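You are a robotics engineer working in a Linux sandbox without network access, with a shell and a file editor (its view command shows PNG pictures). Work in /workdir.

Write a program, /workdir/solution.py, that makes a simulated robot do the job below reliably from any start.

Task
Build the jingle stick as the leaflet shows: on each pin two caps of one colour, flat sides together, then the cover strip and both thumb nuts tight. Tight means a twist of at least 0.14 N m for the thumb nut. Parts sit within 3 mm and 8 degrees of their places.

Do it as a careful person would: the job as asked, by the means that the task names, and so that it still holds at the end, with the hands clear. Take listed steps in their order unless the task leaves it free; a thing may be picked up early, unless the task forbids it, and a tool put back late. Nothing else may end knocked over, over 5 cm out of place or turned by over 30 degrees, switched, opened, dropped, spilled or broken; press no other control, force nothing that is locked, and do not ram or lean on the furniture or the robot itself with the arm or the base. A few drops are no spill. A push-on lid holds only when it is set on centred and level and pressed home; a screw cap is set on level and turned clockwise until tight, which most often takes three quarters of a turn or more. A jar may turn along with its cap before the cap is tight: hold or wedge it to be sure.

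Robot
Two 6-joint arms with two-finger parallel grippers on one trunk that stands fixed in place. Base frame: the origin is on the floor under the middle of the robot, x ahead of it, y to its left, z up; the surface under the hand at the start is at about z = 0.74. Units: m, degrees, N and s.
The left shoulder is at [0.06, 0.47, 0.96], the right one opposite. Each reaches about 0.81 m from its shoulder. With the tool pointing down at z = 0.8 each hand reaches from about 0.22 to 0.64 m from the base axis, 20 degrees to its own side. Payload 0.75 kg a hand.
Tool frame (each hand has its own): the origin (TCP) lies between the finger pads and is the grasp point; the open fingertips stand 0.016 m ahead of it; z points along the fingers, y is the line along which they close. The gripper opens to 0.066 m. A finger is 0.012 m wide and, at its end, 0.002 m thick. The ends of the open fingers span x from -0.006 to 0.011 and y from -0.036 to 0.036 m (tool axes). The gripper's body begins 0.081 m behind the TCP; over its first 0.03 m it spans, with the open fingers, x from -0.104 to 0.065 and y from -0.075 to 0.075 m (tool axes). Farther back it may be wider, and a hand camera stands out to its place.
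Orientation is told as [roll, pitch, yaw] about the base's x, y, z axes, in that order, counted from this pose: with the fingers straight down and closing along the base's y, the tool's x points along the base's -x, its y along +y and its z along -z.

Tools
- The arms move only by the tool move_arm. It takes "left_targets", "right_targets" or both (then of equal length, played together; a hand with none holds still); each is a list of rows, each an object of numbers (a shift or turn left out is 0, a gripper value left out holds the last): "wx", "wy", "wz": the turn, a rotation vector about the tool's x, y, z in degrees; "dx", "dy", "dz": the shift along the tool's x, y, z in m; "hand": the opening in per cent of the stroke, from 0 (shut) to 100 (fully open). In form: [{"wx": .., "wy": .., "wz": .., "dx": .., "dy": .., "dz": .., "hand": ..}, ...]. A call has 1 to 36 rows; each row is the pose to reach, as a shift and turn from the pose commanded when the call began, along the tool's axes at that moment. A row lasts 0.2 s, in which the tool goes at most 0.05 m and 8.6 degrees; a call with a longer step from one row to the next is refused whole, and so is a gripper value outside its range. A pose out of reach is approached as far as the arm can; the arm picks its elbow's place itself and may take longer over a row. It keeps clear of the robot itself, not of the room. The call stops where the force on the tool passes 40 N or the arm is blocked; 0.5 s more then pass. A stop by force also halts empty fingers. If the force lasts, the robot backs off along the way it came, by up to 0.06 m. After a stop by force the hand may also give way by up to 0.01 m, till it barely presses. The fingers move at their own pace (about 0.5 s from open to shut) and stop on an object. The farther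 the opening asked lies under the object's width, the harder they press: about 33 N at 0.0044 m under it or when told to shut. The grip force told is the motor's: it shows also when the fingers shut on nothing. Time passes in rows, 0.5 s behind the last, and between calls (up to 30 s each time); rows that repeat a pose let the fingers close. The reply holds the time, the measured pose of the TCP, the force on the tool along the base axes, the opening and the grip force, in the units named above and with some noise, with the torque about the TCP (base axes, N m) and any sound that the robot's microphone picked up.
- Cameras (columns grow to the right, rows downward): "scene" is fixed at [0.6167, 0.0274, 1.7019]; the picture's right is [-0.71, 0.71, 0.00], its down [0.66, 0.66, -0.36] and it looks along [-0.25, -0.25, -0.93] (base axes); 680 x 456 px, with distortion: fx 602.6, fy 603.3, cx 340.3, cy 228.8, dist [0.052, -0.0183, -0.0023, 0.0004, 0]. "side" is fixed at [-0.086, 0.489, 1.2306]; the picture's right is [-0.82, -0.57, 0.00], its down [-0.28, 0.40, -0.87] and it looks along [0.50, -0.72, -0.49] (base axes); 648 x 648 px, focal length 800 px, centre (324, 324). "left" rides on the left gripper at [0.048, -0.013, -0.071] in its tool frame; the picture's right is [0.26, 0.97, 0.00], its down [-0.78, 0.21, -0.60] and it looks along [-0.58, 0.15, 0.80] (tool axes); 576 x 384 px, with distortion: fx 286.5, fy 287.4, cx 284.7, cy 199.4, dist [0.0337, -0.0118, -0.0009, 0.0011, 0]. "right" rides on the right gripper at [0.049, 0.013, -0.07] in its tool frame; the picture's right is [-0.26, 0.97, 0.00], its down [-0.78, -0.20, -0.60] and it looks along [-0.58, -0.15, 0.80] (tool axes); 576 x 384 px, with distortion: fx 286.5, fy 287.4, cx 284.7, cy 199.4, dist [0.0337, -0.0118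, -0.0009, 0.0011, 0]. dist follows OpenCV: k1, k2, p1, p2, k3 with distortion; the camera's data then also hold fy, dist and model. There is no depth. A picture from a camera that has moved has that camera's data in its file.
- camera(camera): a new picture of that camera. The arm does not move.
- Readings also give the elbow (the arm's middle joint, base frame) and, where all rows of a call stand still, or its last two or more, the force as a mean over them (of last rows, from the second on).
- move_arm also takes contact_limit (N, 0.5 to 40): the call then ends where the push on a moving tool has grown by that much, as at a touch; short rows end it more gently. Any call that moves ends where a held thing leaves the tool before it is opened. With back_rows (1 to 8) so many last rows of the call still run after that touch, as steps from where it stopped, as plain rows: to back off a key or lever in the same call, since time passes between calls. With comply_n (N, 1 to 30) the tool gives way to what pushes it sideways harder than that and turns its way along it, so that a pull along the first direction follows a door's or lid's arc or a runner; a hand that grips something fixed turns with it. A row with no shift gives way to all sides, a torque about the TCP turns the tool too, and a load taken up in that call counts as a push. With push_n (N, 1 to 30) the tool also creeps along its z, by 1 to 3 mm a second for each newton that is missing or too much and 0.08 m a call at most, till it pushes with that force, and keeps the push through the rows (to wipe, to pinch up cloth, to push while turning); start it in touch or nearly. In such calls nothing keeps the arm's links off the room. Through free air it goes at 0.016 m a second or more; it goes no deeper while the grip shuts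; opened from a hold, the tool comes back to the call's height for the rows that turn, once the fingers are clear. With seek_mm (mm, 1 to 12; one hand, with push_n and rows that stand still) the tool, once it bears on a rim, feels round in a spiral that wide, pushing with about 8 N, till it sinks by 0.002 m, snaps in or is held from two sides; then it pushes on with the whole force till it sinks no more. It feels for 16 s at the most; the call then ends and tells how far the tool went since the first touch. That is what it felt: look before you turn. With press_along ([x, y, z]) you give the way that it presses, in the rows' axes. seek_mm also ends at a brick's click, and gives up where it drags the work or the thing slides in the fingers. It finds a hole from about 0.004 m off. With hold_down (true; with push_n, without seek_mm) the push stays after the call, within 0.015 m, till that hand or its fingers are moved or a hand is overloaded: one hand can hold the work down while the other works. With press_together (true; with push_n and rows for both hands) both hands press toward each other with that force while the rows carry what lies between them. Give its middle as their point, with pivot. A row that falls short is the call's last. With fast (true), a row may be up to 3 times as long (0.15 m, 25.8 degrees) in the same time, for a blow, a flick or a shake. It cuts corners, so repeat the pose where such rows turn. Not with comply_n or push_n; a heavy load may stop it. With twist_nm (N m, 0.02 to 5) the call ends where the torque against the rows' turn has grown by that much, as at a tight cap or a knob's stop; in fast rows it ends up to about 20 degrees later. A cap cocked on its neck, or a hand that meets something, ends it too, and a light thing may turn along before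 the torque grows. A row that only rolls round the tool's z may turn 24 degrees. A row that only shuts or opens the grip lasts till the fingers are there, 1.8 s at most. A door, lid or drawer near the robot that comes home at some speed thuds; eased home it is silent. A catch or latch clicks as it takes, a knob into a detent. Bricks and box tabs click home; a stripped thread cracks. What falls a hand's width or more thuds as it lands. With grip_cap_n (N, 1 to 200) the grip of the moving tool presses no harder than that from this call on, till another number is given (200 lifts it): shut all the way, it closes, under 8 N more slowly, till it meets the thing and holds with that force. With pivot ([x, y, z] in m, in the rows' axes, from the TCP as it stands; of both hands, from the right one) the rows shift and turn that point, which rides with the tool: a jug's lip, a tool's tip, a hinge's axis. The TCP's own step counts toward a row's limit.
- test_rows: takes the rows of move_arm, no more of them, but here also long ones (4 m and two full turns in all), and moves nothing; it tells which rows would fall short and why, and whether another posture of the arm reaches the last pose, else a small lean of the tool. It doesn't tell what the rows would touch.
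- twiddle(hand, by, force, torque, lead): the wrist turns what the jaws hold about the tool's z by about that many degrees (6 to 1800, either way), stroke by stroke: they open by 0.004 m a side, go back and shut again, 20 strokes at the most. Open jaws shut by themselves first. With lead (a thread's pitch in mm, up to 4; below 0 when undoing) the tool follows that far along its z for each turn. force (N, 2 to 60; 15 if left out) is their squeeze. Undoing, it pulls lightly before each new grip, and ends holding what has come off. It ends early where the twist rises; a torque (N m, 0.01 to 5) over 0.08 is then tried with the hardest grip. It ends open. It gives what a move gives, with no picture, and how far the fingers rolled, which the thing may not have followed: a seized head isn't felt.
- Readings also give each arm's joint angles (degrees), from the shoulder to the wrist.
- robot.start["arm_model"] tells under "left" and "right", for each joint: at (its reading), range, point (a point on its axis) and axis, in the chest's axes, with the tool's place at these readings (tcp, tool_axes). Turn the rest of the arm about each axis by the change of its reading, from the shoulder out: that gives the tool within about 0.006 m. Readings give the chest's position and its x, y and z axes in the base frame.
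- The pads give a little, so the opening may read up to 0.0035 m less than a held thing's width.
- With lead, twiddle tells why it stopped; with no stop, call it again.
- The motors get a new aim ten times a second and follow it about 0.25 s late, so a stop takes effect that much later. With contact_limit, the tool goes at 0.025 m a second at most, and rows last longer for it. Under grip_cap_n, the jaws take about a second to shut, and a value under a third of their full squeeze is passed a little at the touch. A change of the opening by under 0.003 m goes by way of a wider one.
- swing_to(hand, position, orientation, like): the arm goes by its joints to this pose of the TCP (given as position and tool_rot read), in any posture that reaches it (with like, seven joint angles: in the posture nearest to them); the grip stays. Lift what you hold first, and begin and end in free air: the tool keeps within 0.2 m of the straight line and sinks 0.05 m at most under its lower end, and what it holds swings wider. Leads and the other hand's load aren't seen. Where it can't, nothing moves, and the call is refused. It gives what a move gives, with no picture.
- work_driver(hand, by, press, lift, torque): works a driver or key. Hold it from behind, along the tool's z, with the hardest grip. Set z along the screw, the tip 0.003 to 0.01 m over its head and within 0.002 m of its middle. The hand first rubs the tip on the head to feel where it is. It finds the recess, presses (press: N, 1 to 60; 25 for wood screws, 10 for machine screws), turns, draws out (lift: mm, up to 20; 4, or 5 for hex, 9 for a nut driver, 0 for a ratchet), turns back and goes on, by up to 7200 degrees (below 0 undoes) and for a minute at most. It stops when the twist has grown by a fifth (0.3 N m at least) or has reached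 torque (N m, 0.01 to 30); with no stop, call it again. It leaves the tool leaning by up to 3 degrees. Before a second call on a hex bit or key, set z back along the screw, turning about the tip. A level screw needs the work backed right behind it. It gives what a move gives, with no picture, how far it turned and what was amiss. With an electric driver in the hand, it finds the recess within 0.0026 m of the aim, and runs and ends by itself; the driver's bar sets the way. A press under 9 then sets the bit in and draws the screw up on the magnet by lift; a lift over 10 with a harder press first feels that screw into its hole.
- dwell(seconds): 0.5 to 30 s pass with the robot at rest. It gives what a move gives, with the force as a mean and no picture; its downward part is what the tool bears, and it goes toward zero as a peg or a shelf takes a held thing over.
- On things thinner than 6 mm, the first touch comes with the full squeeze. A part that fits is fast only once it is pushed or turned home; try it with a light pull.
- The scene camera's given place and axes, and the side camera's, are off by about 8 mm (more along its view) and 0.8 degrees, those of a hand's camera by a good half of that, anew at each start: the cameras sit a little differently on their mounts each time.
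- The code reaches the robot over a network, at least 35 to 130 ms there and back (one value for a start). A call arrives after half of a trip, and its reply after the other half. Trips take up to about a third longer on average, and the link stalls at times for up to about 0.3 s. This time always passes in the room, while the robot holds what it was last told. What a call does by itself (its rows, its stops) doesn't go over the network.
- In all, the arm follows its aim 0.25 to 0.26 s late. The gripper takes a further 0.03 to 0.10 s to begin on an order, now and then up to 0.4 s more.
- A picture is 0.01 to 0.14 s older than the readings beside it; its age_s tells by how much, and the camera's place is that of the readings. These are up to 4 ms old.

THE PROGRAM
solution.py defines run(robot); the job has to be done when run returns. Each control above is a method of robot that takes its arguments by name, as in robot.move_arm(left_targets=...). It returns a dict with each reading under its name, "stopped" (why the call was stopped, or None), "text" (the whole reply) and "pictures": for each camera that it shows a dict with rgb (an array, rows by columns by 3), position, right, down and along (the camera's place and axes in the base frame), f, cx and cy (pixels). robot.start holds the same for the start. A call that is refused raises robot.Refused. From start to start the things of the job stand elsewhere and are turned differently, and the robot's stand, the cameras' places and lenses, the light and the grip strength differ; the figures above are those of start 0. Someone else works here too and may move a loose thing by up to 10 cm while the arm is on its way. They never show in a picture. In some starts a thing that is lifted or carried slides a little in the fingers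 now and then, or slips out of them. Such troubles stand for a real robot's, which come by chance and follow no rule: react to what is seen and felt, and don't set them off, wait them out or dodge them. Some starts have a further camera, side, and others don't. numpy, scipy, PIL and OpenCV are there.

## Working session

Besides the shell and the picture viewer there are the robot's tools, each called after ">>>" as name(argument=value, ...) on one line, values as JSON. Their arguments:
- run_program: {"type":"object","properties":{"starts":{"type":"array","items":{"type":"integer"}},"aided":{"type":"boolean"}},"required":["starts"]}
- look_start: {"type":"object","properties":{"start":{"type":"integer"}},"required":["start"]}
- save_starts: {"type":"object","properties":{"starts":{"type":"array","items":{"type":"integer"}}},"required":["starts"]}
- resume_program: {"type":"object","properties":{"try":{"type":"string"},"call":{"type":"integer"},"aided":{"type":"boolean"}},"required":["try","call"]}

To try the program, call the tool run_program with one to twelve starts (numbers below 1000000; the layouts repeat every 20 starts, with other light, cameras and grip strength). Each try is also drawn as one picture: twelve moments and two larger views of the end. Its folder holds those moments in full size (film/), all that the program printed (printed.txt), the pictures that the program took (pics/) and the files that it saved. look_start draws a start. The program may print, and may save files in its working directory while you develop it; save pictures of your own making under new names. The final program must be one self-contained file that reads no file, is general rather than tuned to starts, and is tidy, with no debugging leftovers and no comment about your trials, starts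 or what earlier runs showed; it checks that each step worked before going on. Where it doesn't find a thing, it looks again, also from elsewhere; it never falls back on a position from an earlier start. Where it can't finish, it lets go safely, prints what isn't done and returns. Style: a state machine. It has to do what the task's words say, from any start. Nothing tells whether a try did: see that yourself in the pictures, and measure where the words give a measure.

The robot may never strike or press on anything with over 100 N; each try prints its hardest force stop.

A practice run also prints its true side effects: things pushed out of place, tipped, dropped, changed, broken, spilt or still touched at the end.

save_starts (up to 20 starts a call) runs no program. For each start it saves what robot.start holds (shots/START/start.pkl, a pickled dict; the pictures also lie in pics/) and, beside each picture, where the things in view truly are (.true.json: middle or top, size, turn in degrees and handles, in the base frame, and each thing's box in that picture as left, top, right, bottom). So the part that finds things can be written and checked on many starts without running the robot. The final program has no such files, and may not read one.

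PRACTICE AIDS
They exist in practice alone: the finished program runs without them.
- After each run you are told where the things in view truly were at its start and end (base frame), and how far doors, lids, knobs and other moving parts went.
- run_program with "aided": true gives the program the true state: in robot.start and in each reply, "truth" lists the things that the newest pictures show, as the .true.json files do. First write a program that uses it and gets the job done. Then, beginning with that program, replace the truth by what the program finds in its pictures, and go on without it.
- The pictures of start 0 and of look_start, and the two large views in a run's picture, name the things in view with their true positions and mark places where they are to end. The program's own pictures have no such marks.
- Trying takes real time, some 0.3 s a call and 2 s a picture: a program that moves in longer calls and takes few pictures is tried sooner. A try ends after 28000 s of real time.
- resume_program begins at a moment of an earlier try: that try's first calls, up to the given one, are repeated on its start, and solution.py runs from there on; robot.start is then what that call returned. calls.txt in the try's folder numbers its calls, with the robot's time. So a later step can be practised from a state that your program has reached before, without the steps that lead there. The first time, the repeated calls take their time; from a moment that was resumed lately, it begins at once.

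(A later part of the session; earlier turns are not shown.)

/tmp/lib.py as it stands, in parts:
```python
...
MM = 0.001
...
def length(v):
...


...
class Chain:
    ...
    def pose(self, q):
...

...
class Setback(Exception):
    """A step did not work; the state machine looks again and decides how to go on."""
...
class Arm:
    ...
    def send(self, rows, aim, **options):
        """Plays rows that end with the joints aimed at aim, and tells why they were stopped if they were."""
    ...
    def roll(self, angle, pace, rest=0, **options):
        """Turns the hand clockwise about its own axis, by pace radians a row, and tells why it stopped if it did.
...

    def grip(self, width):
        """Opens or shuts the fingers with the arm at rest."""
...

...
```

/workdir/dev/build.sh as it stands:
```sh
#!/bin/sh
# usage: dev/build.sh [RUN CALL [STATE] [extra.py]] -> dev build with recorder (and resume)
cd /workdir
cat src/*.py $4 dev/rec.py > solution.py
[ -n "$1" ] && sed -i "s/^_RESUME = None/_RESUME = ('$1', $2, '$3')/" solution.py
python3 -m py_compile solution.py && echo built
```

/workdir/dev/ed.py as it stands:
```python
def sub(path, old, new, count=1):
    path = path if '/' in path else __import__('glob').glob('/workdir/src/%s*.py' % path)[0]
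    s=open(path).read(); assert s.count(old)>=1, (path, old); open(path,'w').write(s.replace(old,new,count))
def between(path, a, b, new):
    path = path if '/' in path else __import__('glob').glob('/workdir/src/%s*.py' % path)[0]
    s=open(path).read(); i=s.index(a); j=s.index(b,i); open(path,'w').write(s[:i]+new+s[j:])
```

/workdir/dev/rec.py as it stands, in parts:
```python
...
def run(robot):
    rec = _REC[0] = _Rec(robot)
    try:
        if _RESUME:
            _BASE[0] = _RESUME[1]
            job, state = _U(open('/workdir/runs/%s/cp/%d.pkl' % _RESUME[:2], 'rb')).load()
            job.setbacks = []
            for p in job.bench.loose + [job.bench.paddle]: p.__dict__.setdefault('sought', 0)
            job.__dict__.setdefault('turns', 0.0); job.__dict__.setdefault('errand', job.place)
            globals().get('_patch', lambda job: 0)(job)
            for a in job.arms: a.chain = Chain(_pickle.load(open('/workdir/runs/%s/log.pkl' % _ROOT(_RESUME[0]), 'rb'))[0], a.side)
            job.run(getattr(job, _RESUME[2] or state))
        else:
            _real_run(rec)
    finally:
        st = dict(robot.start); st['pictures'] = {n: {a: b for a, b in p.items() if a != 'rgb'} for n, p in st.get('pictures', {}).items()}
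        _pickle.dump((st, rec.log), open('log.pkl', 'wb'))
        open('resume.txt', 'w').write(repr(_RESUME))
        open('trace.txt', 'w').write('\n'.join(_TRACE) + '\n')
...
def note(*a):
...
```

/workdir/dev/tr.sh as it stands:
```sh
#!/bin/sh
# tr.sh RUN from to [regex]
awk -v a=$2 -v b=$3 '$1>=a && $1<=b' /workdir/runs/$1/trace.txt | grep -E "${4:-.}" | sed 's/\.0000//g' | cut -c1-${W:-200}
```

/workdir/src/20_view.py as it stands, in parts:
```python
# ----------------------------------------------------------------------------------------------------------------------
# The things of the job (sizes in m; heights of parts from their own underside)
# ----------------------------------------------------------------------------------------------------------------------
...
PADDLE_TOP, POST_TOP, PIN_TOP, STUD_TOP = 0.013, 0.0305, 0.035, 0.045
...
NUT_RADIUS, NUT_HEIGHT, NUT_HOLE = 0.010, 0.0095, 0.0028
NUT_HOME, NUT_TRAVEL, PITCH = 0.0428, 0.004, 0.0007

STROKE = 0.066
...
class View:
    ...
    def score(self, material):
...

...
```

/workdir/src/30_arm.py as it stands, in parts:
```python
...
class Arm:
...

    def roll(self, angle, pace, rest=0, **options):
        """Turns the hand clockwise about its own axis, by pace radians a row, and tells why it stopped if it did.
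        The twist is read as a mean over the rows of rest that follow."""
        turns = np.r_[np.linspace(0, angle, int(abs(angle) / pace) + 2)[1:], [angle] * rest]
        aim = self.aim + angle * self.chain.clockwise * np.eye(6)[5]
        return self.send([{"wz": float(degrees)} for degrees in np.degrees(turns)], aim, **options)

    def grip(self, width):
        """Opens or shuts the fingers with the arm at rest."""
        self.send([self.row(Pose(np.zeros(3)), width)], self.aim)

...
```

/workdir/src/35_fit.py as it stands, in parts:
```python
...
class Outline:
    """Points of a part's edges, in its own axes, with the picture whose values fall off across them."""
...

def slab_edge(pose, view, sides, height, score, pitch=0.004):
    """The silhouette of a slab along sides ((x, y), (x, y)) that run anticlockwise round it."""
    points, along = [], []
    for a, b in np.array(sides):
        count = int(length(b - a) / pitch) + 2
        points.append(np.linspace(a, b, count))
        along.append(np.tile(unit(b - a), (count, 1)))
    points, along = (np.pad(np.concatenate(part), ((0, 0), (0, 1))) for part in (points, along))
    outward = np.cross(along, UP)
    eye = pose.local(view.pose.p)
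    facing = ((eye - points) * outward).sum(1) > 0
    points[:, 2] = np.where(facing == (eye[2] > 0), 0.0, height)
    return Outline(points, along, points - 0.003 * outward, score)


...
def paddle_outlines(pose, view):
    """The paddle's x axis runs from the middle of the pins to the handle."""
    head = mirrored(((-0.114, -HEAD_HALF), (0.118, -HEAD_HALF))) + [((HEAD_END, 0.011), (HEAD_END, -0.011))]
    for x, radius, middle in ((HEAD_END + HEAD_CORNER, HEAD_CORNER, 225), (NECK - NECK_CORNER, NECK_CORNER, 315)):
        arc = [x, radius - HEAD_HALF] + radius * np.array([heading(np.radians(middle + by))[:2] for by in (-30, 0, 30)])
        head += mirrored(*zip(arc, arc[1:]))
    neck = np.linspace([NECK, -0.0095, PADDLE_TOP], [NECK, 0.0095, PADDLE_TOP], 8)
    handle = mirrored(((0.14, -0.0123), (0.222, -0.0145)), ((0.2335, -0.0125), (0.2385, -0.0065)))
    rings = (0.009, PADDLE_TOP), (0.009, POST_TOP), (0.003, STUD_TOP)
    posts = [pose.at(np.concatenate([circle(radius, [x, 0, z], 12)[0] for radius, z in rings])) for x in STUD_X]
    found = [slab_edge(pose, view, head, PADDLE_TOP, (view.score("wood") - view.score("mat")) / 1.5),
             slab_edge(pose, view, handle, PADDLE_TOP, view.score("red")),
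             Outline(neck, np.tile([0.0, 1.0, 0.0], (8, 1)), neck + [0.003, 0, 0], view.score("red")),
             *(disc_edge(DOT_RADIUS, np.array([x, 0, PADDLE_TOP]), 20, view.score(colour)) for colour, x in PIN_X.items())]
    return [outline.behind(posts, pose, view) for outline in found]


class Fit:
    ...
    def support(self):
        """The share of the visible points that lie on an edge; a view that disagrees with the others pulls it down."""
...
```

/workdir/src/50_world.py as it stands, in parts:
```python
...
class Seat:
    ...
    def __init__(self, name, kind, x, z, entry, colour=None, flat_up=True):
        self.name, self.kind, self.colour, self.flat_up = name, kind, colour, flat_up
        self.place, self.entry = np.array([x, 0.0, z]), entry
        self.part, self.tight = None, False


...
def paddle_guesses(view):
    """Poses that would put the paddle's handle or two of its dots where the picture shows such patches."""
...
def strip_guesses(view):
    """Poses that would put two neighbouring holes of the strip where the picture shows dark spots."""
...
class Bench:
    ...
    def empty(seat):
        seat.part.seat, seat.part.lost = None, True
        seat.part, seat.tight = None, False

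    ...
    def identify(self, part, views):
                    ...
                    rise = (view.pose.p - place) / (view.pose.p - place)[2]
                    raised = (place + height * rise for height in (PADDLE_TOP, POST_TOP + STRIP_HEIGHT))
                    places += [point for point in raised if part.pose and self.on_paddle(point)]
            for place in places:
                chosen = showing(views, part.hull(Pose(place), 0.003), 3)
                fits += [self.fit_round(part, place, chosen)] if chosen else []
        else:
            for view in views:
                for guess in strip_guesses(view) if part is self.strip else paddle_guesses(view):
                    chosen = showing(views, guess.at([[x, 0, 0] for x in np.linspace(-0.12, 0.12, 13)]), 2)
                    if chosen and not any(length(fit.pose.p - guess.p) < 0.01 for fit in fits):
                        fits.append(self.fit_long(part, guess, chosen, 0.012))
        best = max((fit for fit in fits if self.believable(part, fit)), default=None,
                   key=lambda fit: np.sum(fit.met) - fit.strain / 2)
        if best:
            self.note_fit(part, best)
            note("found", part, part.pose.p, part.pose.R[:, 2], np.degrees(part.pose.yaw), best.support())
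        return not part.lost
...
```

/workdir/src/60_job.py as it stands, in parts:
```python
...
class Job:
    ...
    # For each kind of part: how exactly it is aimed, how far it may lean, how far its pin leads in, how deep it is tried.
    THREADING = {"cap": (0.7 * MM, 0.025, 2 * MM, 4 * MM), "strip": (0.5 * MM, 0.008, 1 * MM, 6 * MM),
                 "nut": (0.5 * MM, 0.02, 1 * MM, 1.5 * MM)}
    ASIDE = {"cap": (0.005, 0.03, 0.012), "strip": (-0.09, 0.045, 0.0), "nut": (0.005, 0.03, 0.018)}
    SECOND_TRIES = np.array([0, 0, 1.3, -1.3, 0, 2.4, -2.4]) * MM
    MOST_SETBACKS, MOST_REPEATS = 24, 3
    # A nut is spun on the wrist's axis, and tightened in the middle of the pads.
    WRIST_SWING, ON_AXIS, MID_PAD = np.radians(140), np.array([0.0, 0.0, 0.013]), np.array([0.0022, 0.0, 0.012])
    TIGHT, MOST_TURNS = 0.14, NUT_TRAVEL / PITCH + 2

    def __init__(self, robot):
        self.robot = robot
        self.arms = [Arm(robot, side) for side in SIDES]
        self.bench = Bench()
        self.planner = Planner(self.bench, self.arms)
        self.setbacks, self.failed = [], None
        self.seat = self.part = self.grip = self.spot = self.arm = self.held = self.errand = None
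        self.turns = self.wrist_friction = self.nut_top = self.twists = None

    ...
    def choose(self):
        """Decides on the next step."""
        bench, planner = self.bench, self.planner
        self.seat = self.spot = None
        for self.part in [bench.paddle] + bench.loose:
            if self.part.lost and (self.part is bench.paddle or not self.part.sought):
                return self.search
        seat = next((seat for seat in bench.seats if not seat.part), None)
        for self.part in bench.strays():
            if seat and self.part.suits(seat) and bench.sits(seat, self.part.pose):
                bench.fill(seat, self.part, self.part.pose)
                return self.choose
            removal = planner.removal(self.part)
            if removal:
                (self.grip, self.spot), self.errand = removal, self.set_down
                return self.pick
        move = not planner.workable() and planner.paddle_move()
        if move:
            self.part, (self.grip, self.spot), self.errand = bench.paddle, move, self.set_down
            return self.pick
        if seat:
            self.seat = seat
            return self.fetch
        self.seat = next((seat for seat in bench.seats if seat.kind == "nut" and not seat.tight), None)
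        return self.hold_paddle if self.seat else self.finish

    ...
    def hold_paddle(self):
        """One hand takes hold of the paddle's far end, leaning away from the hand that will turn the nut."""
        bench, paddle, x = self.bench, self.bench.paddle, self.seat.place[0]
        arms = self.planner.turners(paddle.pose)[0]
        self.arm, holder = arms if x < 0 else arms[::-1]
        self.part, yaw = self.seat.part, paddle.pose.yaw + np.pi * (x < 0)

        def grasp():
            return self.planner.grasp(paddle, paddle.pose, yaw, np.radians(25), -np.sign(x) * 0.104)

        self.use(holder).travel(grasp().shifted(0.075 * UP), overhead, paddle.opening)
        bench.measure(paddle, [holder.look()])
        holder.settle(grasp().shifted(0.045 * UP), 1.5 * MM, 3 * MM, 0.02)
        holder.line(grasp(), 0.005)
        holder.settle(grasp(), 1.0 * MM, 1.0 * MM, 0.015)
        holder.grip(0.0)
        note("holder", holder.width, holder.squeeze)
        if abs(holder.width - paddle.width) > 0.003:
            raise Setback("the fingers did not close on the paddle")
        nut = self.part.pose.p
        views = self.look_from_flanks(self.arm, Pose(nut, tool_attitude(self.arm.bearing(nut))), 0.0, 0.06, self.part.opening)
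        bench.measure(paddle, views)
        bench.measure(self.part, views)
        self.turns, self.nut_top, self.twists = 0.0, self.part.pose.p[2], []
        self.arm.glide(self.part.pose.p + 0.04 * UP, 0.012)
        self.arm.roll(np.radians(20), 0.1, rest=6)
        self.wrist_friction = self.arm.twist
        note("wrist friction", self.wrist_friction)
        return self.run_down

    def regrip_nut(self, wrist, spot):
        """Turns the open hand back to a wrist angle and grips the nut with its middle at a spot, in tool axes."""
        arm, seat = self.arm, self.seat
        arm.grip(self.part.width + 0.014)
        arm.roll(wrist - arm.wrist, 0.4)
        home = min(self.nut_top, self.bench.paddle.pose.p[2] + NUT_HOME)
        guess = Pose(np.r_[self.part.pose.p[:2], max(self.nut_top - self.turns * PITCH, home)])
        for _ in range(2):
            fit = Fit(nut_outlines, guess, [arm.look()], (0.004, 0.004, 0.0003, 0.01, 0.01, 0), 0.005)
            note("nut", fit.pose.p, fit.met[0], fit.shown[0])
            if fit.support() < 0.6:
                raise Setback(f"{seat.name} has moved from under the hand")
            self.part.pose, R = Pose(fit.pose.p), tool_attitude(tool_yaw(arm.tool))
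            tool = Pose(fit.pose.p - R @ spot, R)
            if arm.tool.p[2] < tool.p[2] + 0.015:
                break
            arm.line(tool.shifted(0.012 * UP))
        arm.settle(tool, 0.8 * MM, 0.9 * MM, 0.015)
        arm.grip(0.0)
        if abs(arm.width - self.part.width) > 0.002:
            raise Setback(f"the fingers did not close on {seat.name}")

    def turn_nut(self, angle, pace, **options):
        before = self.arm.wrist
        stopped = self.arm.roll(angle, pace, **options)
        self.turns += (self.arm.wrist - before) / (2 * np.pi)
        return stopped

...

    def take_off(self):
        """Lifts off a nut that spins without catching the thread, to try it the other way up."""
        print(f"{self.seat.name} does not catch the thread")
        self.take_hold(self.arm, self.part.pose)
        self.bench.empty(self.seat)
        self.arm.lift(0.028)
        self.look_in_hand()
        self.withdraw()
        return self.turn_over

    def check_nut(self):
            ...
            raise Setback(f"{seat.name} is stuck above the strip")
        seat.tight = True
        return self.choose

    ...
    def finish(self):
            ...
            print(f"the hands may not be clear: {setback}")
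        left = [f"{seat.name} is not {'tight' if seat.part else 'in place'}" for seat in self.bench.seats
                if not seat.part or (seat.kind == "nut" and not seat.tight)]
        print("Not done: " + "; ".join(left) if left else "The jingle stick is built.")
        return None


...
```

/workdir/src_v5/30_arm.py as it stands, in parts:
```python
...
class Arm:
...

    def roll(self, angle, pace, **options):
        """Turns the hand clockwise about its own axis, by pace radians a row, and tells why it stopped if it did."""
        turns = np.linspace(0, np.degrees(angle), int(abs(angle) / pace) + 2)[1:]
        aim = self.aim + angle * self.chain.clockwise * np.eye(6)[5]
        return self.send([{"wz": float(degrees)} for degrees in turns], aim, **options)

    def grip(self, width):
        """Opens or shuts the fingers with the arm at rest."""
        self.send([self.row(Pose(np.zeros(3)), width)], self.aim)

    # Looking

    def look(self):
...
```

```bash
cd /workdir && cat > /tmp/e.py <<'E'
from ed import *
between('30','''    def roll(self, angle, pace''','''    def grip(self''','''    def roll(self, angle, pace, **options):
        """Turns the hand clockwise about its own axis, by pace radians a row, and tells why it stopped if it did."""
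        turns = np.linspace(0, np.degrees(angle), int(abs(angle) / pace) + 2)[1:]
        aim = self.aim + angle * self.chain.clockwise * np.eye(6)[5]
        return self.send([{"wz": float(degrees)} for degrees in turns], aim, **options)

    def feel(self):
        """Turns the hand a small step clockwise and gives the twist that this takes."""
        self.roll(np.radians(3.3), 0.1)
        return self.twist

''')
sub('60','''        self.turns, self.nut_top, self.twists = 0.0, self.part.pose.p[2], []
''','''        self.turns, self.nut_top = 0.0, self.part.pose.p[2]
''')
sub('60','''        self.arm.roll(np.radians(20), 0.1, rest=6)
        self.wrist_friction = self.arm.twist
''','''        self.wrist_friction = np.mean([self.arm.feel() for _ in range(6)])
''')
sub('60','''self.turns = self.wrist_friction = self.nut_top = self.twists = None''','''self.turns = self.wrist_friction = self.nut_top = None''')
between('60','''    def turn_nut(self''','''    def take_off(self):''','''    def grips_nut(self):
        return abs(self.arm.width - self.part.width) < 0.0015

    def run_down(self):
        """One stroke of the wrist, until the nut meets the strip."""
        arm = self.arm
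        self.regrip_nut(-self.WRIST_SWING, self.ON_AXIS)
        before = arm.wrist
        stopped = arm.roll(2 * self.WRIST_SWING, 0.25, twist_nm=float(np.clip(0.004 * arm.squeeze, 0.07, 0.12)))
        self.turns += (arm.wrist - before) / (2 * np.pi)
        note("stroke", self.turns, np.degrees(self.arm.q[5]), self.arm.twist, self.arm.force, self.arm.width)
        if not self.grips_nut():
            raise Setback(f"the fingers slipped off {self.seat.name}")
        return self.tighten if stopped or self.turns > self.MOST_TURNS else self.run_down

    def tighten(self):
        """Turns on in small steps until the twist is well beyond what is asked. Fingers that slip before that grip anew,
        until the twist that is asked has been felt several times."""
        seat, twists = self.seat, [0.0, 0.0]
        self.regrip_nut(min(self.arm.wrist, 0.0), self.MID_PAD)
        reached = 0.0
        while len(twists) < 15 and reached < 1.5 * TIGHT and self.grips_nut():
            twists.append(self.arm.feel() - self.wrist_friction)
            reached = max(reached, np.mean(twists[-3:]))
        note("twists", np.array(twists), reached, self.arm.width, self.arm.squeeze)
        if reached > 0.65 * TIGHT:
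            seat.twists.append(reached)
        if reached > 1.4 * TIGHT or sum(twist > TIGHT for twist in seat.twists) > 2 or len(seat.twists) > 5:
            return self.check_nut
        if not self.grips_nut():
            raise Setback(f"the fingers slipped off {seat.name}")
        if reached > 0.65 * TIGHT:
            return self.tighten
        if self.turns < self.MOST_TURNS:
            return self.run_down
        if max(seat.twists, default=0.0) > 0.85 * TIGHT:
            raise Setback(f"{seat.name} does not get tight")
        return self.take_off

''')
sub('60','''        if abs(arm.width - self.part.width) > 0.002:
            raise Setback(f"the fingers did not close on {seat.name}")''','''        if not self.grips_nut():
            raise Setback(f"the fingers did not close on {seat.name}")''')
sub('60','''            if fit.support() < 0.6:
                raise Setback(f"{seat.name} has moved''','''            if fit.support() < 0.6 or length(fit.pose.p - guess.p) > 0.006:
                raise Setback(f"{seat.name} has moved''')
sub('60','''    TIGHT, MOST_TURNS = 0.14, NUT_TRAVEL / PITCH + 2
''','''    MOST_TURNS = NUT_TRAVEL / PITCH + 2
''')
sub('20','''NUT_HOME, NUT_TRAVEL, PITCH = 0.0428, 0.004, 0.0007
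''','''NUT_HOME, NUT_TRAVEL, PITCH, TIGHT = 0.0428, 0.004, 0.0007, 0.14
''')
sub('20','''(sizes in m; heights''','''(sizes in m, twist in N m; heights''')
sub('50','''        self.part, self.tight = None, False
''','''        self.part, self.screwed, self.twists = None, False, []

    def flaw(self):
        """What is not done here, or None."""
        if not self.part:
            return f"{self.name} is not in place"
        if self.kind == "nut" and not (self.screwed and max(self.twists) > TIGHT):
            return f"{self.name} is not tight"
        return None
''')
sub('50','''seat.part, seat.tight = None, False''','''seat.part, seat.screwed, seat.twists = None, False, []''')
sub('60','''seat.kind == "nut" and not seat.tight), None)''','''seat.kind == "nut" and not seat.screwed), None)''')
sub('60','''        seat.tight = True''','''        seat.screwed = True''')
between('60','''        left = [f"{seat.name} is not''','''        print("Not done''','''        left = [flaw for seat in self.bench.seats if (flaw := seat.flaw())]
''')
sub('35','''def slab_edge(pose, view, sides, height, score, pitch=0.004):''','''def slab_edge(pose, view, sides, height, score, pitch=0.004, rough=0.0):''')
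sub('35','''    return Outline(points, along, points - 0.003 * outward, score)''','''    return Outline(points, along, points - 0.003 * outward, score, rough)''')
sub('35','''slab_edge(pose, view, handle, PADDLE_TOP, view.score("red")),''','''slab_edge(pose, view, handle, PADDLE_TOP, view.score("red"), rough=0.6 * MM),''')
sub('50','''                for guess in strip_guesses(view) if part is self.strip else paddle_guesses(view):
''','''                guesses = strip_guesses(view) if part is self.strip else paddle_guesses(view)
                for guess in [*guesses, *[part.pose] * bool(part.pose)]:
''')
E
PYTHONPATH=dev python3 /tmp/e.py && sed -i "s/^            globals().get('_patch'/            for s in job.bench.seats: s.__dict__.setdefault('twists', []); s.__dict__.setdefault('screwed', False)\n&/" dev/rec.py && dev/build.sh && grep -n "self.TIGHT\|\.tight\b\|turn_nut" src/*.py
```

```text
built
```

>>> run_program(starts=[31,21,23,30,32,35], aided=true)

```text
start 31: the program ran to its end; ended at 1424 s after 869 calls; force stops 0; side effects: none; picture: runs/032_start31/film.png
truly, at the start (base frame, m): jingle paddle middle [0.432, -0.197, 0.772], turned -89.0 degrees; blue jingle cap middle [0.344, 0.044, 0.76], turned 91.0 degrees; blue jingle cap middle [0.427, -0.47, 0.76], turned 91.0 degrees; yellow jingle cap middle [0.418, 0.115, 0.76], turned 91.0 degrees; yellow jingle cap middle [0.35, -0.346, 0.76], turned 91.0 degrees; green jingle cap middle [0.351, -0.411, 0.76], turned 91.0 degrees; green jingle cap middle [0.343, 0.114, 0.76], turned 91.0 degrees; red jingle cap middle [0.352, -0.476, 0.76], turned 91.0 degrees; red jingle cap middle [0.419, 0.045, 0.76], turned 91.0 degrees; cover strip middle [0.342, -0.141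, 0.76], turned -89.0 degrees; thumb nut middle [0.269, 0.038, 0.754], turned 75.0 degrees; thumb nut middle [0.569, -0.467, 0.745], turned 149.0 degrees; jingle stick project board middle [0.387, -0.171, 0.751], turned -89.0 degrees; jingle stick leaflet middle [0.705, -0.116, 0.873], turned -89.0 degrees
truly, at the end (base frame, m): jingle paddle middle [0.258, -0.196, 0.772], turned -90.0 degrees; blue jingle cap middle [0.258, -0.073, 0.766], turned 46.0 degrees; blue jingle cap middle [0.258, -0.073, 0.772], turned 150.0 degrees; yellow jingle cap middle [0.258, -0.116, 0.766], turned 30.0 degrees; yellow jingle cap middle [0.258, -0.116, 0.772], turned 120.0 degrees; green jingle cap middle [0.257, -0.16, 0.766], turned 133.0 degrees; green jingle cap middle [0.259, -0.161, 0.772], turned 136.0 degrees; red jingle cap middle [0.258, -0.204, 0.766], turned -90.0 degrees; red jingle cap middle [0.257, -0.205, 0.772], turned 135.0 degrees; cover strip middle [0.258, -0.139, 0.783], turned -90.0 degrees; thumb nut middle [0.257, -0.031, 0.792], turned 43.0 degrees; thumb nut middle [0.258, -0.247, 0.792], turned -150.0 degrees; teal t-shirt middle [0.609, -0.678, 0.776], its own corners (two of the hem, then the upper outer ends) [[0.605, -0.599, 0.745], [0.613, -0.671, 0.745], [0.511, -0.727, 0.745], [0.686, -0.623, 0.745]], the middle of its top edge [0.586, -0.762, 0.749], 20% lying open; shirt basket middle [0.6, -0.675, 0.765], turned -180.0 degrees; jingle stick project board middle [0.387, -0.171, 0.751], turned -89.0 degrees
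pick: stopped in row 6 (right hand): the held thing left the tool; the commanded pose is now the measured one
place: the green cap can't be brought to its place as it is held
check_seat: the upper green cap does not sit right
hold_paddle: the paddle is not where it was
hold_paddle: the paddle is not where it was
hold_paddle: the paddle is not where it was
The jingle stick is built.

start 21: the program ran to its end; ended at 1172 s after 711 calls; force stops 0; side effects: none; picture: runs/032_start21/film.png
truly, at the start (base frame, m): jingle paddle middle [0.434, -0.201, 0.772], turned -91.0 degrees; blue jingle cap middle [0.354, 0.042, 0.76], turned 89.0 degrees; blue jingle cap middle [0.419, -0.474, 0.76], turned 89.0 degrees; yellow jingle cap middle [0.43, 0.111, 0.76], turned 89.0 degrees; yellow jingle cap middle [0.346, -0.348, 0.76], turned 89.0 degrees; green jingle cap middle [0.345, -0.413, 0.76], turned 89.0 degrees; green jingle cap middle [0.355, 0.112, 0.76], turned 89.0 degrees; red jingle cap middle [0.344, -0.478, 0.76], turned 89.0 degrees; red jingle cap middle [0.429, 0.041, 0.76], turned 89.0 degrees; cover strip middle [0.345, -0.143, 0.76], turned -91.0 degrees; thumb nut middle [0.507, -0.069, 0.754], turned 84.0 degrees; thumb nut middle [0.488, -0.318, 0.754], turned -164.0 degrees; jingle stick project board middle [0.39, -0.174, 0.751], turned -91.0 degrees; jingle stick leaflet middle [0.712, -0.118, 0.873], turned -102.0 degrees
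truly, at the end (base frame, m): jingle paddle middle [0.277, -0.17, 0.772], turned -90.0 degrees; blue jingle cap middle [0.279, -0.048, 0.766], turned 58.0 degrees; blue jingle cap middle [0.279, -0.047, 0.772], turned 147.0 degrees; yellow jingle cap middle [0.279, -0.092, 0.766], turned 44.0 degrees; yellow jingle cap middle [0.278, -0.092, 0.772], turned 118.0 degrees; green jingle cap middle [0.278, -0.135, 0.766], turned 133.0 degrees; green jingle cap middle [0.277, -0.136, 0.772], turned 29.0 degrees; red jingle cap middle [0.277, -0.179, 0.766], turned 148.0 degrees; red jingle cap middle [0.278, -0.178, 0.772], turned 133.0 degrees; cover strip middle [0.277, -0.113, 0.783], turned -90.0 degrees; thumb nut middle [0.277, -0.221, 0.792], turned 69.0 degrees; thumb nut middle [0.279, -0.005, 0.792], turned -113.0 degrees; teal t-shirt middle [0.609, -0.678, 0.776], its own corners (two of the hem, then the upper outer ends) [[0.605, -0.599, 0.745], [0.613, -0.671, 0.745], [0.511, -0.727, 0.745], [0.686, -0.623, 0.745]], the middle of its top edge [0.586, -0.762, 0.749], 20% lying open; shirt basket middle [0.6, -0.675, 0.765], turned -180.0 degrees; jingle stick project board middle [0.39, -0.174, 0.751], turned -91.0 degrees
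The jingle stick is built.

start 23: the program ran to its end; ended at 1086 s after 670 calls; force stops 0; side effects: none; picture: runs/032_start23/film.png
truly, at the start (base frame, m): jingle paddle middle [0.385, -0.041, 0.772], turned -93.0 degrees; blue jingle cap middle [0.312, 0.205, 0.76], turned 87.0 degrees; blue jingle cap middle [0.361, -0.313, 0.76], turned 87.0 degrees; yellow jingle cap middle [0.39, 0.271, 0.76], turned 87.0 degrees; yellow jingle cap middle [0.293, -0.185, 0.76], turned 87.0 degrees; green jingle cap middle [0.289, -0.25, 0.76], turned 87.0 degrees; green jingle cap middle [0.315, 0.275, 0.76], turned 87.0 degrees; red jingle cap middle [0.286, -0.315, 0.76], turned 87.0 degrees; red jingle cap middle [0.387, 0.201, 0.76], turned 87.0 degrees; cover strip middle [0.298, 0.02, 0.76], turned -93.0 degrees; thumb nut middle [0.462, 0.089, 0.754], turned -59.0 degrees; thumb nut middle [0.291, -0.411, 0.745], turned 123.0 degrees; jingle stick project board middle [0.341, -0.012, 0.751], turned -93.0 degrees; jingle stick leaflet middle [0.644, -0.105, 0.873], turned -87.0 degrees
truly, at the end (base frame, m): jingle paddle middle [0.38, -0.043, 0.772], turned -93.0 degrees; blue jingle cap middle [0.387, 0.079, 0.772], turned -136.0 degrees; blue jingle cap middle [0.388, 0.078, 0.766], turned 165.0 degrees; yellow jingle cap middle [0.385, 0.036, 0.766], turned 56.0 degrees; yellow jingle cap middle [0.385, 0.036, 0.772], turned 56.0 degrees; green jingle cap middle [0.382, -0.008, 0.766], turned 145.0 degrees; green jingle cap middle [0.382, -0.009, 0.772], turned 55.0 degrees; red jingle cap middle [0.38, -0.052, 0.766], turned 114.0 degrees; red jingle cap middle [0.38, -0.052, 0.772], turned 85.0 degrees; cover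 strip middle [0.383, 0.013, 0.783], turned -93.0 degrees; thumb nut middle [0.389, 0.121, 0.792], turned -29.0 degrees; thumb nut middle [0.378, -0.094, 0.792], turned 136.0 degrees; teal t-shirt middle [0.56, -0.528, 0.776], its own corners (two of the hem, then the upper outer ends) [[0.555, -0.449, 0.745], [0.563, -0.521, 0.745], [0.461, -0.577, 0.745], [0.636, -0.473, 0.745]], the middle of its top edge [0.536, -0.612, 0.749], 20% lying open; shirt basket middle [0.55, -0.524, 0.765], turned -180.0 degrees
place: the blue cap is not in the hand as it was
The jingle stick is built.

start 30: the program ran to its end; ended at 1107 s after 717 calls; force stops 0; side effects: none; picture: runs/032_start30/film.png
truly, at the start (base frame, m): jingle paddle middle [0.424, -0.204, 0.772], turned -92.0 degrees; blue jingle cap middle [0.346, 0.04, 0.76], turned 88.0 degrees; blue jingle cap middle [0.406, -0.477, 0.76], turned 88.0 degrees; yellow jingle cap middle [0.423, 0.108, 0.76], turned 88.0 degrees; yellow jingle cap middle [0.335, -0.35, 0.76], turned 88.0 degrees; green jingle cap middle [0.333, -0.415, 0.76], turned 88.0 degrees; green jingle cap middle [0.348, 0.11, 0.76], turned 88.0 degrees; red jingle cap middle [0.331, -0.48, 0.76], turned 88.0 degrees; red jingle cap middle [0.421, 0.038, 0.76], turned 88.0 degrees; cover strip middle [0.336, -0.145, 0.76], turned -92.0 degrees; thumb nut middle [0.267, -0.137, 0.754], turned 77.0 degrees; thumb nut middle [0.521, -0.237, 0.754], turned -106.0 degrees; jingle stick project board middle [0.38, -0.176, 0.751], turned -92.0 degrees; jingle stick leaflet middle [0.699, -0.207, 0.873], turned -86.0 degrees
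truly, at the end (base frame, m): jingle paddle middle [0.247, -0.198, 0.778], turned -91.0 degrees; blue jingle cap middle [0.249, -0.076, 0.775], turned 87.0 degrees; blue jingle cap middle [0.247, -0.076, 0.78], turned 144.0 degrees; yellow jingle cap middle [0.25, -0.119, 0.774], turned 29.0 degrees; yellow jingle cap middle [0.247, -0.12, 0.779], turned 131.0 degrees; green jingle cap middle [0.249, -0.164, 0.773], turned 146.0 degrees; green jingle cap middle [0.246, -0.164, 0.779], turned 30.0 degrees; red jingle cap middle [0.248, -0.208, 0.772], turned -62.0 degrees; red jingle cap middle [0.246, -0.208, 0.778], turned 130.0 degrees; cover strip middle [0.417, -0.299, 0.752], turned -85.0 degrees; thumb nut middle [0.268, -0.136, 0.754], turned 77.0 degrees; thumb nut middle [0.521, -0.237, 0.754], turned -106.0 degrees; teal t-shirt middle [0.609, -0.678, 0.776], its own corners (two of the hem, then the upper outer ends) [[0.605, -0.599, 0.745], [0.613, -0.671, 0.745], [0.511, -0.727, 0.745], [0.686, -0.623, 0.745]], the middle of its top edge [0.586, -0.762, 0.749], 20% lying open; shirt basket middle [0.6, -0.675, 0.765], turned -180.0 degrees; jingle stick project board middle [0.38, -0.176, 0.751], turned -92.0 degrees
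pick: the nut is not where it was
place: the red cap can't be brought to its place as it is held
recover: stopped in row 8 (right hand): the held thing left the tool; the commanded pose is now the measured one
pick: the red cap is not where it was
place: the paddle is not where it was
place: the paddle is not where it was
place: the paddle is not where it was
place: the paddle is not where it was
Not done: the cover strip is not in place; the thumb nut at the head is not in place; the thumb nut at the handle is not in place

start 32: the program ran to its end; ended at 1144 s after 695 calls; force stops 0; side effects: none; picture: runs/032_start32/film.png
truly, at the start (base frame, m): jingle paddle middle [0.429, -0.191, 0.772], turned -87.0 degrees; blue jingle cap middle [0.333, 0.047, 0.76], turned 93.0 degrees; blue jingle cap middle [0.431, -0.464, 0.76], turned 93.0 degrees; yellow jingle cap middle [0.405, 0.121, 0.76], turned 93.0 degrees; yellow jingle cap middle [0.351, -0.342, 0.76], turned 93.0 degrees; green jingle cap middle [0.354, -0.407, 0.76], turned 93.0 degrees; green jingle cap middle [0.33, 0.117, 0.76], turned 93.0 degrees; red jingle cap middle [0.357, -0.472, 0.76], turned 93.0 degrees; red jingle cap middle [0.408, 0.051, 0.76], turned 93.0 degrees; cover strip middle [0.337, -0.138, 0.76], turned -87.0 degrees; thumb nut middle [0.53, -0.157, 0.754], turned 92.0 degrees; thumb nut middle [0.408, -0.563, 0.745], turned 33.0 degrees; jingle stick project board middle [0.383, -0.166, 0.751], turned -87.0 degrees; jingle stick leaflet middle [0.675, -0.212, 0.873], turned -86.0 degrees
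truly, at the end (base frame, m): jingle paddle middle [0.273, -0.177, 0.772], turned -87.0 degrees; blue jingle cap middle [0.267, -0.053, 0.766], turned 64.0 degrees; blue jingle cap middle [0.267, -0.054, 0.772], turned -170.0 degrees; yellow jingle cap middle [0.27, -0.098, 0.766], turned 37.0 degrees; yellow jingle cap middle [0.27, -0.099, 0.772], turned 125.0 degrees; green jingle cap middle [0.272, -0.142, 0.766], turned 139.0 degrees; green jingle cap middle [0.272, -0.142, 0.772], turned 35.0 degrees; red jingle cap middle [0.274, -0.185, 0.766], turned 156.0 degrees; red jingle cap middle [0.275, -0.187, 0.772], turned 113.0 degrees; cover strip middle [0.271, -0.12, 0.783], turned -87.0 degrees; thumb nut middle [0.276, -0.228, 0.792], turned 120.0 degrees; thumb nut middle [0.264, -0.012, 0.792], turned 99.0 degrees; teal t-shirt middle [0.61, -0.678, 0.776], its own corners (two of the hem, then the upper outer ends) [[0.605, -0.599, 0.745], [0.613, -0.671, 0.745], [0.511, -0.727, 0.745], [0.686, -0.623, 0.745]], the middle of its top edge [0.587, -0.762, 0.749], 20% lying open; shirt basket middle [0.6, -0.674, 0.765], turned -180.0 degrees; jingle stick project board middle [0.383, -0.166, 0.751], turned -87.0 degrees
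check_seat: the lower red cap does not sit right
check_seat: the red cap is not where it was
The jingle stick is built.

start 35: the program ran to its end; ended at 399 s after 237 calls; force stops 0; side effects: none; picture: runs/032_start35/film.png
truly, at the start (base frame, m): jingle paddle middle [0.417, -0.045, 0.772], turned -91.0 degrees; blue jingle cap middle [0.335, 0.199, 0.76], turned 89.0 degrees; blue jingle cap middle [0.403, -0.317, 0.76], turned 89.0 degrees; yellow jingle cap middle [0.411, 0.268, 0.76], turned 89.0 degrees; yellow jingle cap middle [0.33, -0.191, 0.76], turned 89.0 degrees; green jingle cap middle [0.329, -0.256, 0.76], turned 89.0 degrees; green jingle cap middle [0.336, 0.269, 0.76], turned 89.0 degrees; red jingle cap middle [0.328, -0.321, 0.76], turned 89.0 degrees; red jingle cap middle [0.41, 0.198, 0.76], turned 89.0 degrees; cover strip middle [0.328, 0.014, 0.76], turned -91.0 degrees; thumb nut middle [0.468, 0.067, 0.754], turned 115.0 degrees; thumb nut middle [0.455, -0.259, 0.754], turned -134.0 degrees; jingle stick project board middle [0.372, -0.017, 0.751], turned -91.0 degrees; jingle stick leaflet middle [0.687, 0.05, 0.873], turned -87.0 degrees
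truly, at the end (base frame, m): jingle paddle middle [0.419, -0.046, 0.772], turned -91.0 degrees; blue jingle cap middle [0.421, 0.078, 0.766], turned 89.0 degrees; blue jingle cap middle [0.422, 0.077, 0.771], turned 163.0 degrees; yellow jingle cap middle [0.411, 0.268, 0.76], turned 89.0 degrees; yellow jingle cap middle [0.33, -0.191, 0.76], turned 89.0 degrees; green jingle cap middle [0.329, -0.256, 0.76], turned 89.0 degrees; green jingle cap middle [0.336, 0.268, 0.76], turned 89.0 degrees; red jingle cap middle [0.328, -0.321, 0.76], turned 89.0 degrees; red jingle cap middle [0.41, 0.198, 0.76], turned 89.0 degrees; cover strip middle [0.328, 0.014, 0.76], turned -91.0 degrees; thumb nut middle [0.468, 0.067, 0.754], turned 115.0 degrees; thumb nut middle [0.455, -0.259, 0.754], turned -134.0 degrees; teal t-shirt middle [0.609, -0.528, 0.776], its own corners (two of the hem, then the upper outer ends) [[0.605, -0.449, 0.745], [0.613, -0.521, 0.745], [0.511, -0.577, 0.745], [0.686, -0.473, 0.745]], the middle of its top edge [0.586, -0.612, 0.749], 20% lying open; shirt basket middle [0.6, -0.525, 0.765], turned -180.0 degrees
check_seat: the lower blue cap does not sit right
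check_seat: the lower blue cap does not sit right
check_seat: the lower blue cap does not sit right
check_seat: the lower blue cap does not sit right
Not done: the lower blue cap is not in place; the upper blue cap is not in place; the lower yellow cap is not in place; the lower green cap is not in place; the lower red cap is not in place; the upper yellow cap is not in place; the upper green cap is not in place; the upper red cap is not in place; the cover strip is not in place; the thumb nut at the head is not in place; the thumb nut at the handle is not in place
```

```bash
cd /workdir; dev/tr.sh 032_start35 51 240 | grep -vE "costs|== (choose|fetch|recover)|in hand|width|grasp" | cut -c1-170 | head -48
```

```text
55 calibration {'left': (89, 0.25), 'right': (85, 0.28)}
55 found paddle [0.4196 0.0133 0.7491] [-0.00 -0.00 1.00] -90.4 0.96
55 found blue cap [0.4071 -0.3170 0.7590] [-0.00 0.00 -1] -180 1
55 found blue cap [0.3360 0.1987 0.7602] [-0.00 0.00 1] -0 1
55 found yellow cap [0.4114 0.2681 0.7604] [-0.00 -0.00 1] 0 1.00
55 found yellow cap [0.3331 -0.1910 0.7592] [-0.00 -0.00 -1] -180 0.97
55 found green cap [0.3324 -0.2561 0.7597] [-0.00 0.00 1] -0 1
55 found green cap [0.3363 0.2683 0.7605] [0.00 -0.00 -1] 180 0.98
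55 found red cap [0.3318 -0.3208 0.7604] [0.00 -0.00 1] 0 1
55 found red cap [0.4111 0.1981 0.7598] [0.00 -0.00 -1] -180 0.98
55 found strip [0.3296 0.0140 0.7568] [0.00 -0.00 1] -90.5 0.8333
55 found nut [0.4701 0.0679 0.7529] [0.00 -0.00 1] 0 1
55 found nut [0.4583 -0.2579 0.7530] [-0.00 0.00 1] -0 0.99
55 == pick blue cap the lower blue cap
55 grip left -45 0 0.0003 None
59 measure blue cap [0.3361 0.1987 0.7593] moved [0.16 -0.03 -0.93] 0 lean 0.8047 [65 20] [65 20] [0.05 0.04]
62 measure blue cap [0.3361 0.1987 0.7592] moved [-0.02 0.04 -0.07] 0 lean 0.4741 [65 20] [65 20] [0.04 0.03]
67 == place blue cap the lower blue cap
71 measure paddle [0.4197 0.0135 0.7489] moved [0.10 0.16 -0.18] -0.0028 lean 0.2279 [35 0 0 18 12 0 0] [37 0 0 20 12 0 0] [0.04 0.03]
77 thread True [-2.35 -2.32 -8.11] [-0.50 0.10 -0.80]
79 down miss [-0.39 0.81 -0.64] [-4.90 3.80 0.50]
81 == check_seat blue cap the lower blue cap
84 measure paddle [0.4193 0.0122 0.7476] moved [-0.37 -1.27 -1.35] 0.1136 lean 0.2968 [109 47 1 0 20 19 19] [121 50 1 0 20 20 20] [0.03 0.11]
84 measure blue cap [0.4198 0.0792 0.7584] moved [0.02 1.01 -5.19] 0 lean 3.22 [61 2] [63 20] [0.08 0.12]
84 seated [-1.01 0.02 -5.19] 0
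84 SETBACK the lower blue cap does not sit right
84 == search paddle None
86 found paddle [0.4196 0.0145 0.7495] [-0.00 -0.00 1] -90.2 0.98
86 == pick blue cap the lower blue cap
87 grip right 30.0 0 0.0035 None
91 measure blue cap [0.4065 -0.3164 0.7597] moved [-0.59 0.58 0.63] 0 lean 1.11 [63 20] [63 20] [0.05 0.05]
94 measure blue cap [0.4064 -0.3164 0.7595] moved [-0.03 0.01 -0.14] 0 lean 1.19 [63 20] [63 20] [0.05 0.04]
100 == turn_over blue cap the lower blue cap
103 offered [-0.28 -1.17 0.51] [-0.58 -0.00 1.08] [array([60., 19.])] [array([63., 20.])] [0.17 1.94 0.48]
105 offered [-0.05 -0.44 -0.11] [1.09 0.05 -0.24] [array([60., 20.]), array([60., 20.])] [array([63., 20.]), array([65., 20.])] [0.06 0.51 0.16]
109 taken [0.19 -0.78 0.33] 0.0314 24.2 [-3.60 2.80 -0.10]
113 == place blue cap the lower blue cap
117 measure paddle [0.4189 0.0145 0.7488] moved [-0.68 0.00 -0.72] -0.1813 lean 0.0716 [31 0 0 0 4 0 0] [36 0 0 0 4 0 0] [0.05 0.07]
122 thread True [-0.96 -1.06 -5.18] [-4.70 5 0]
124 down miss [-0.64 -0.28 0.16] [-0.70 0.30 0.20]
126 == check_seat blue cap the lower blue cap
129 measure paddle [0.4188 0.0147 0.7486] moved [-0.08 0.14 -0.20] 0.2584 lean 0.2318 [105 47 1 0 20 19 19] [122 50 1 0 20 20 20] [0.03 0.06]
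129 measure blue cap [0.4191 0.0799 0.7647] moved [0.22 -0.71 0.14] 0 lean 1.90 [30 0] [30 0] [0.16 0.19]
129 seated [0.70 0.22 0.14] 0
129 SETBACK the lower blue cap does not sit right
129 == search paddle None
131 found paddle [0.4192 0.0149 0.7499] [0.00 0.00 1] -90.0 0.95
131 == pick blue cap None
```

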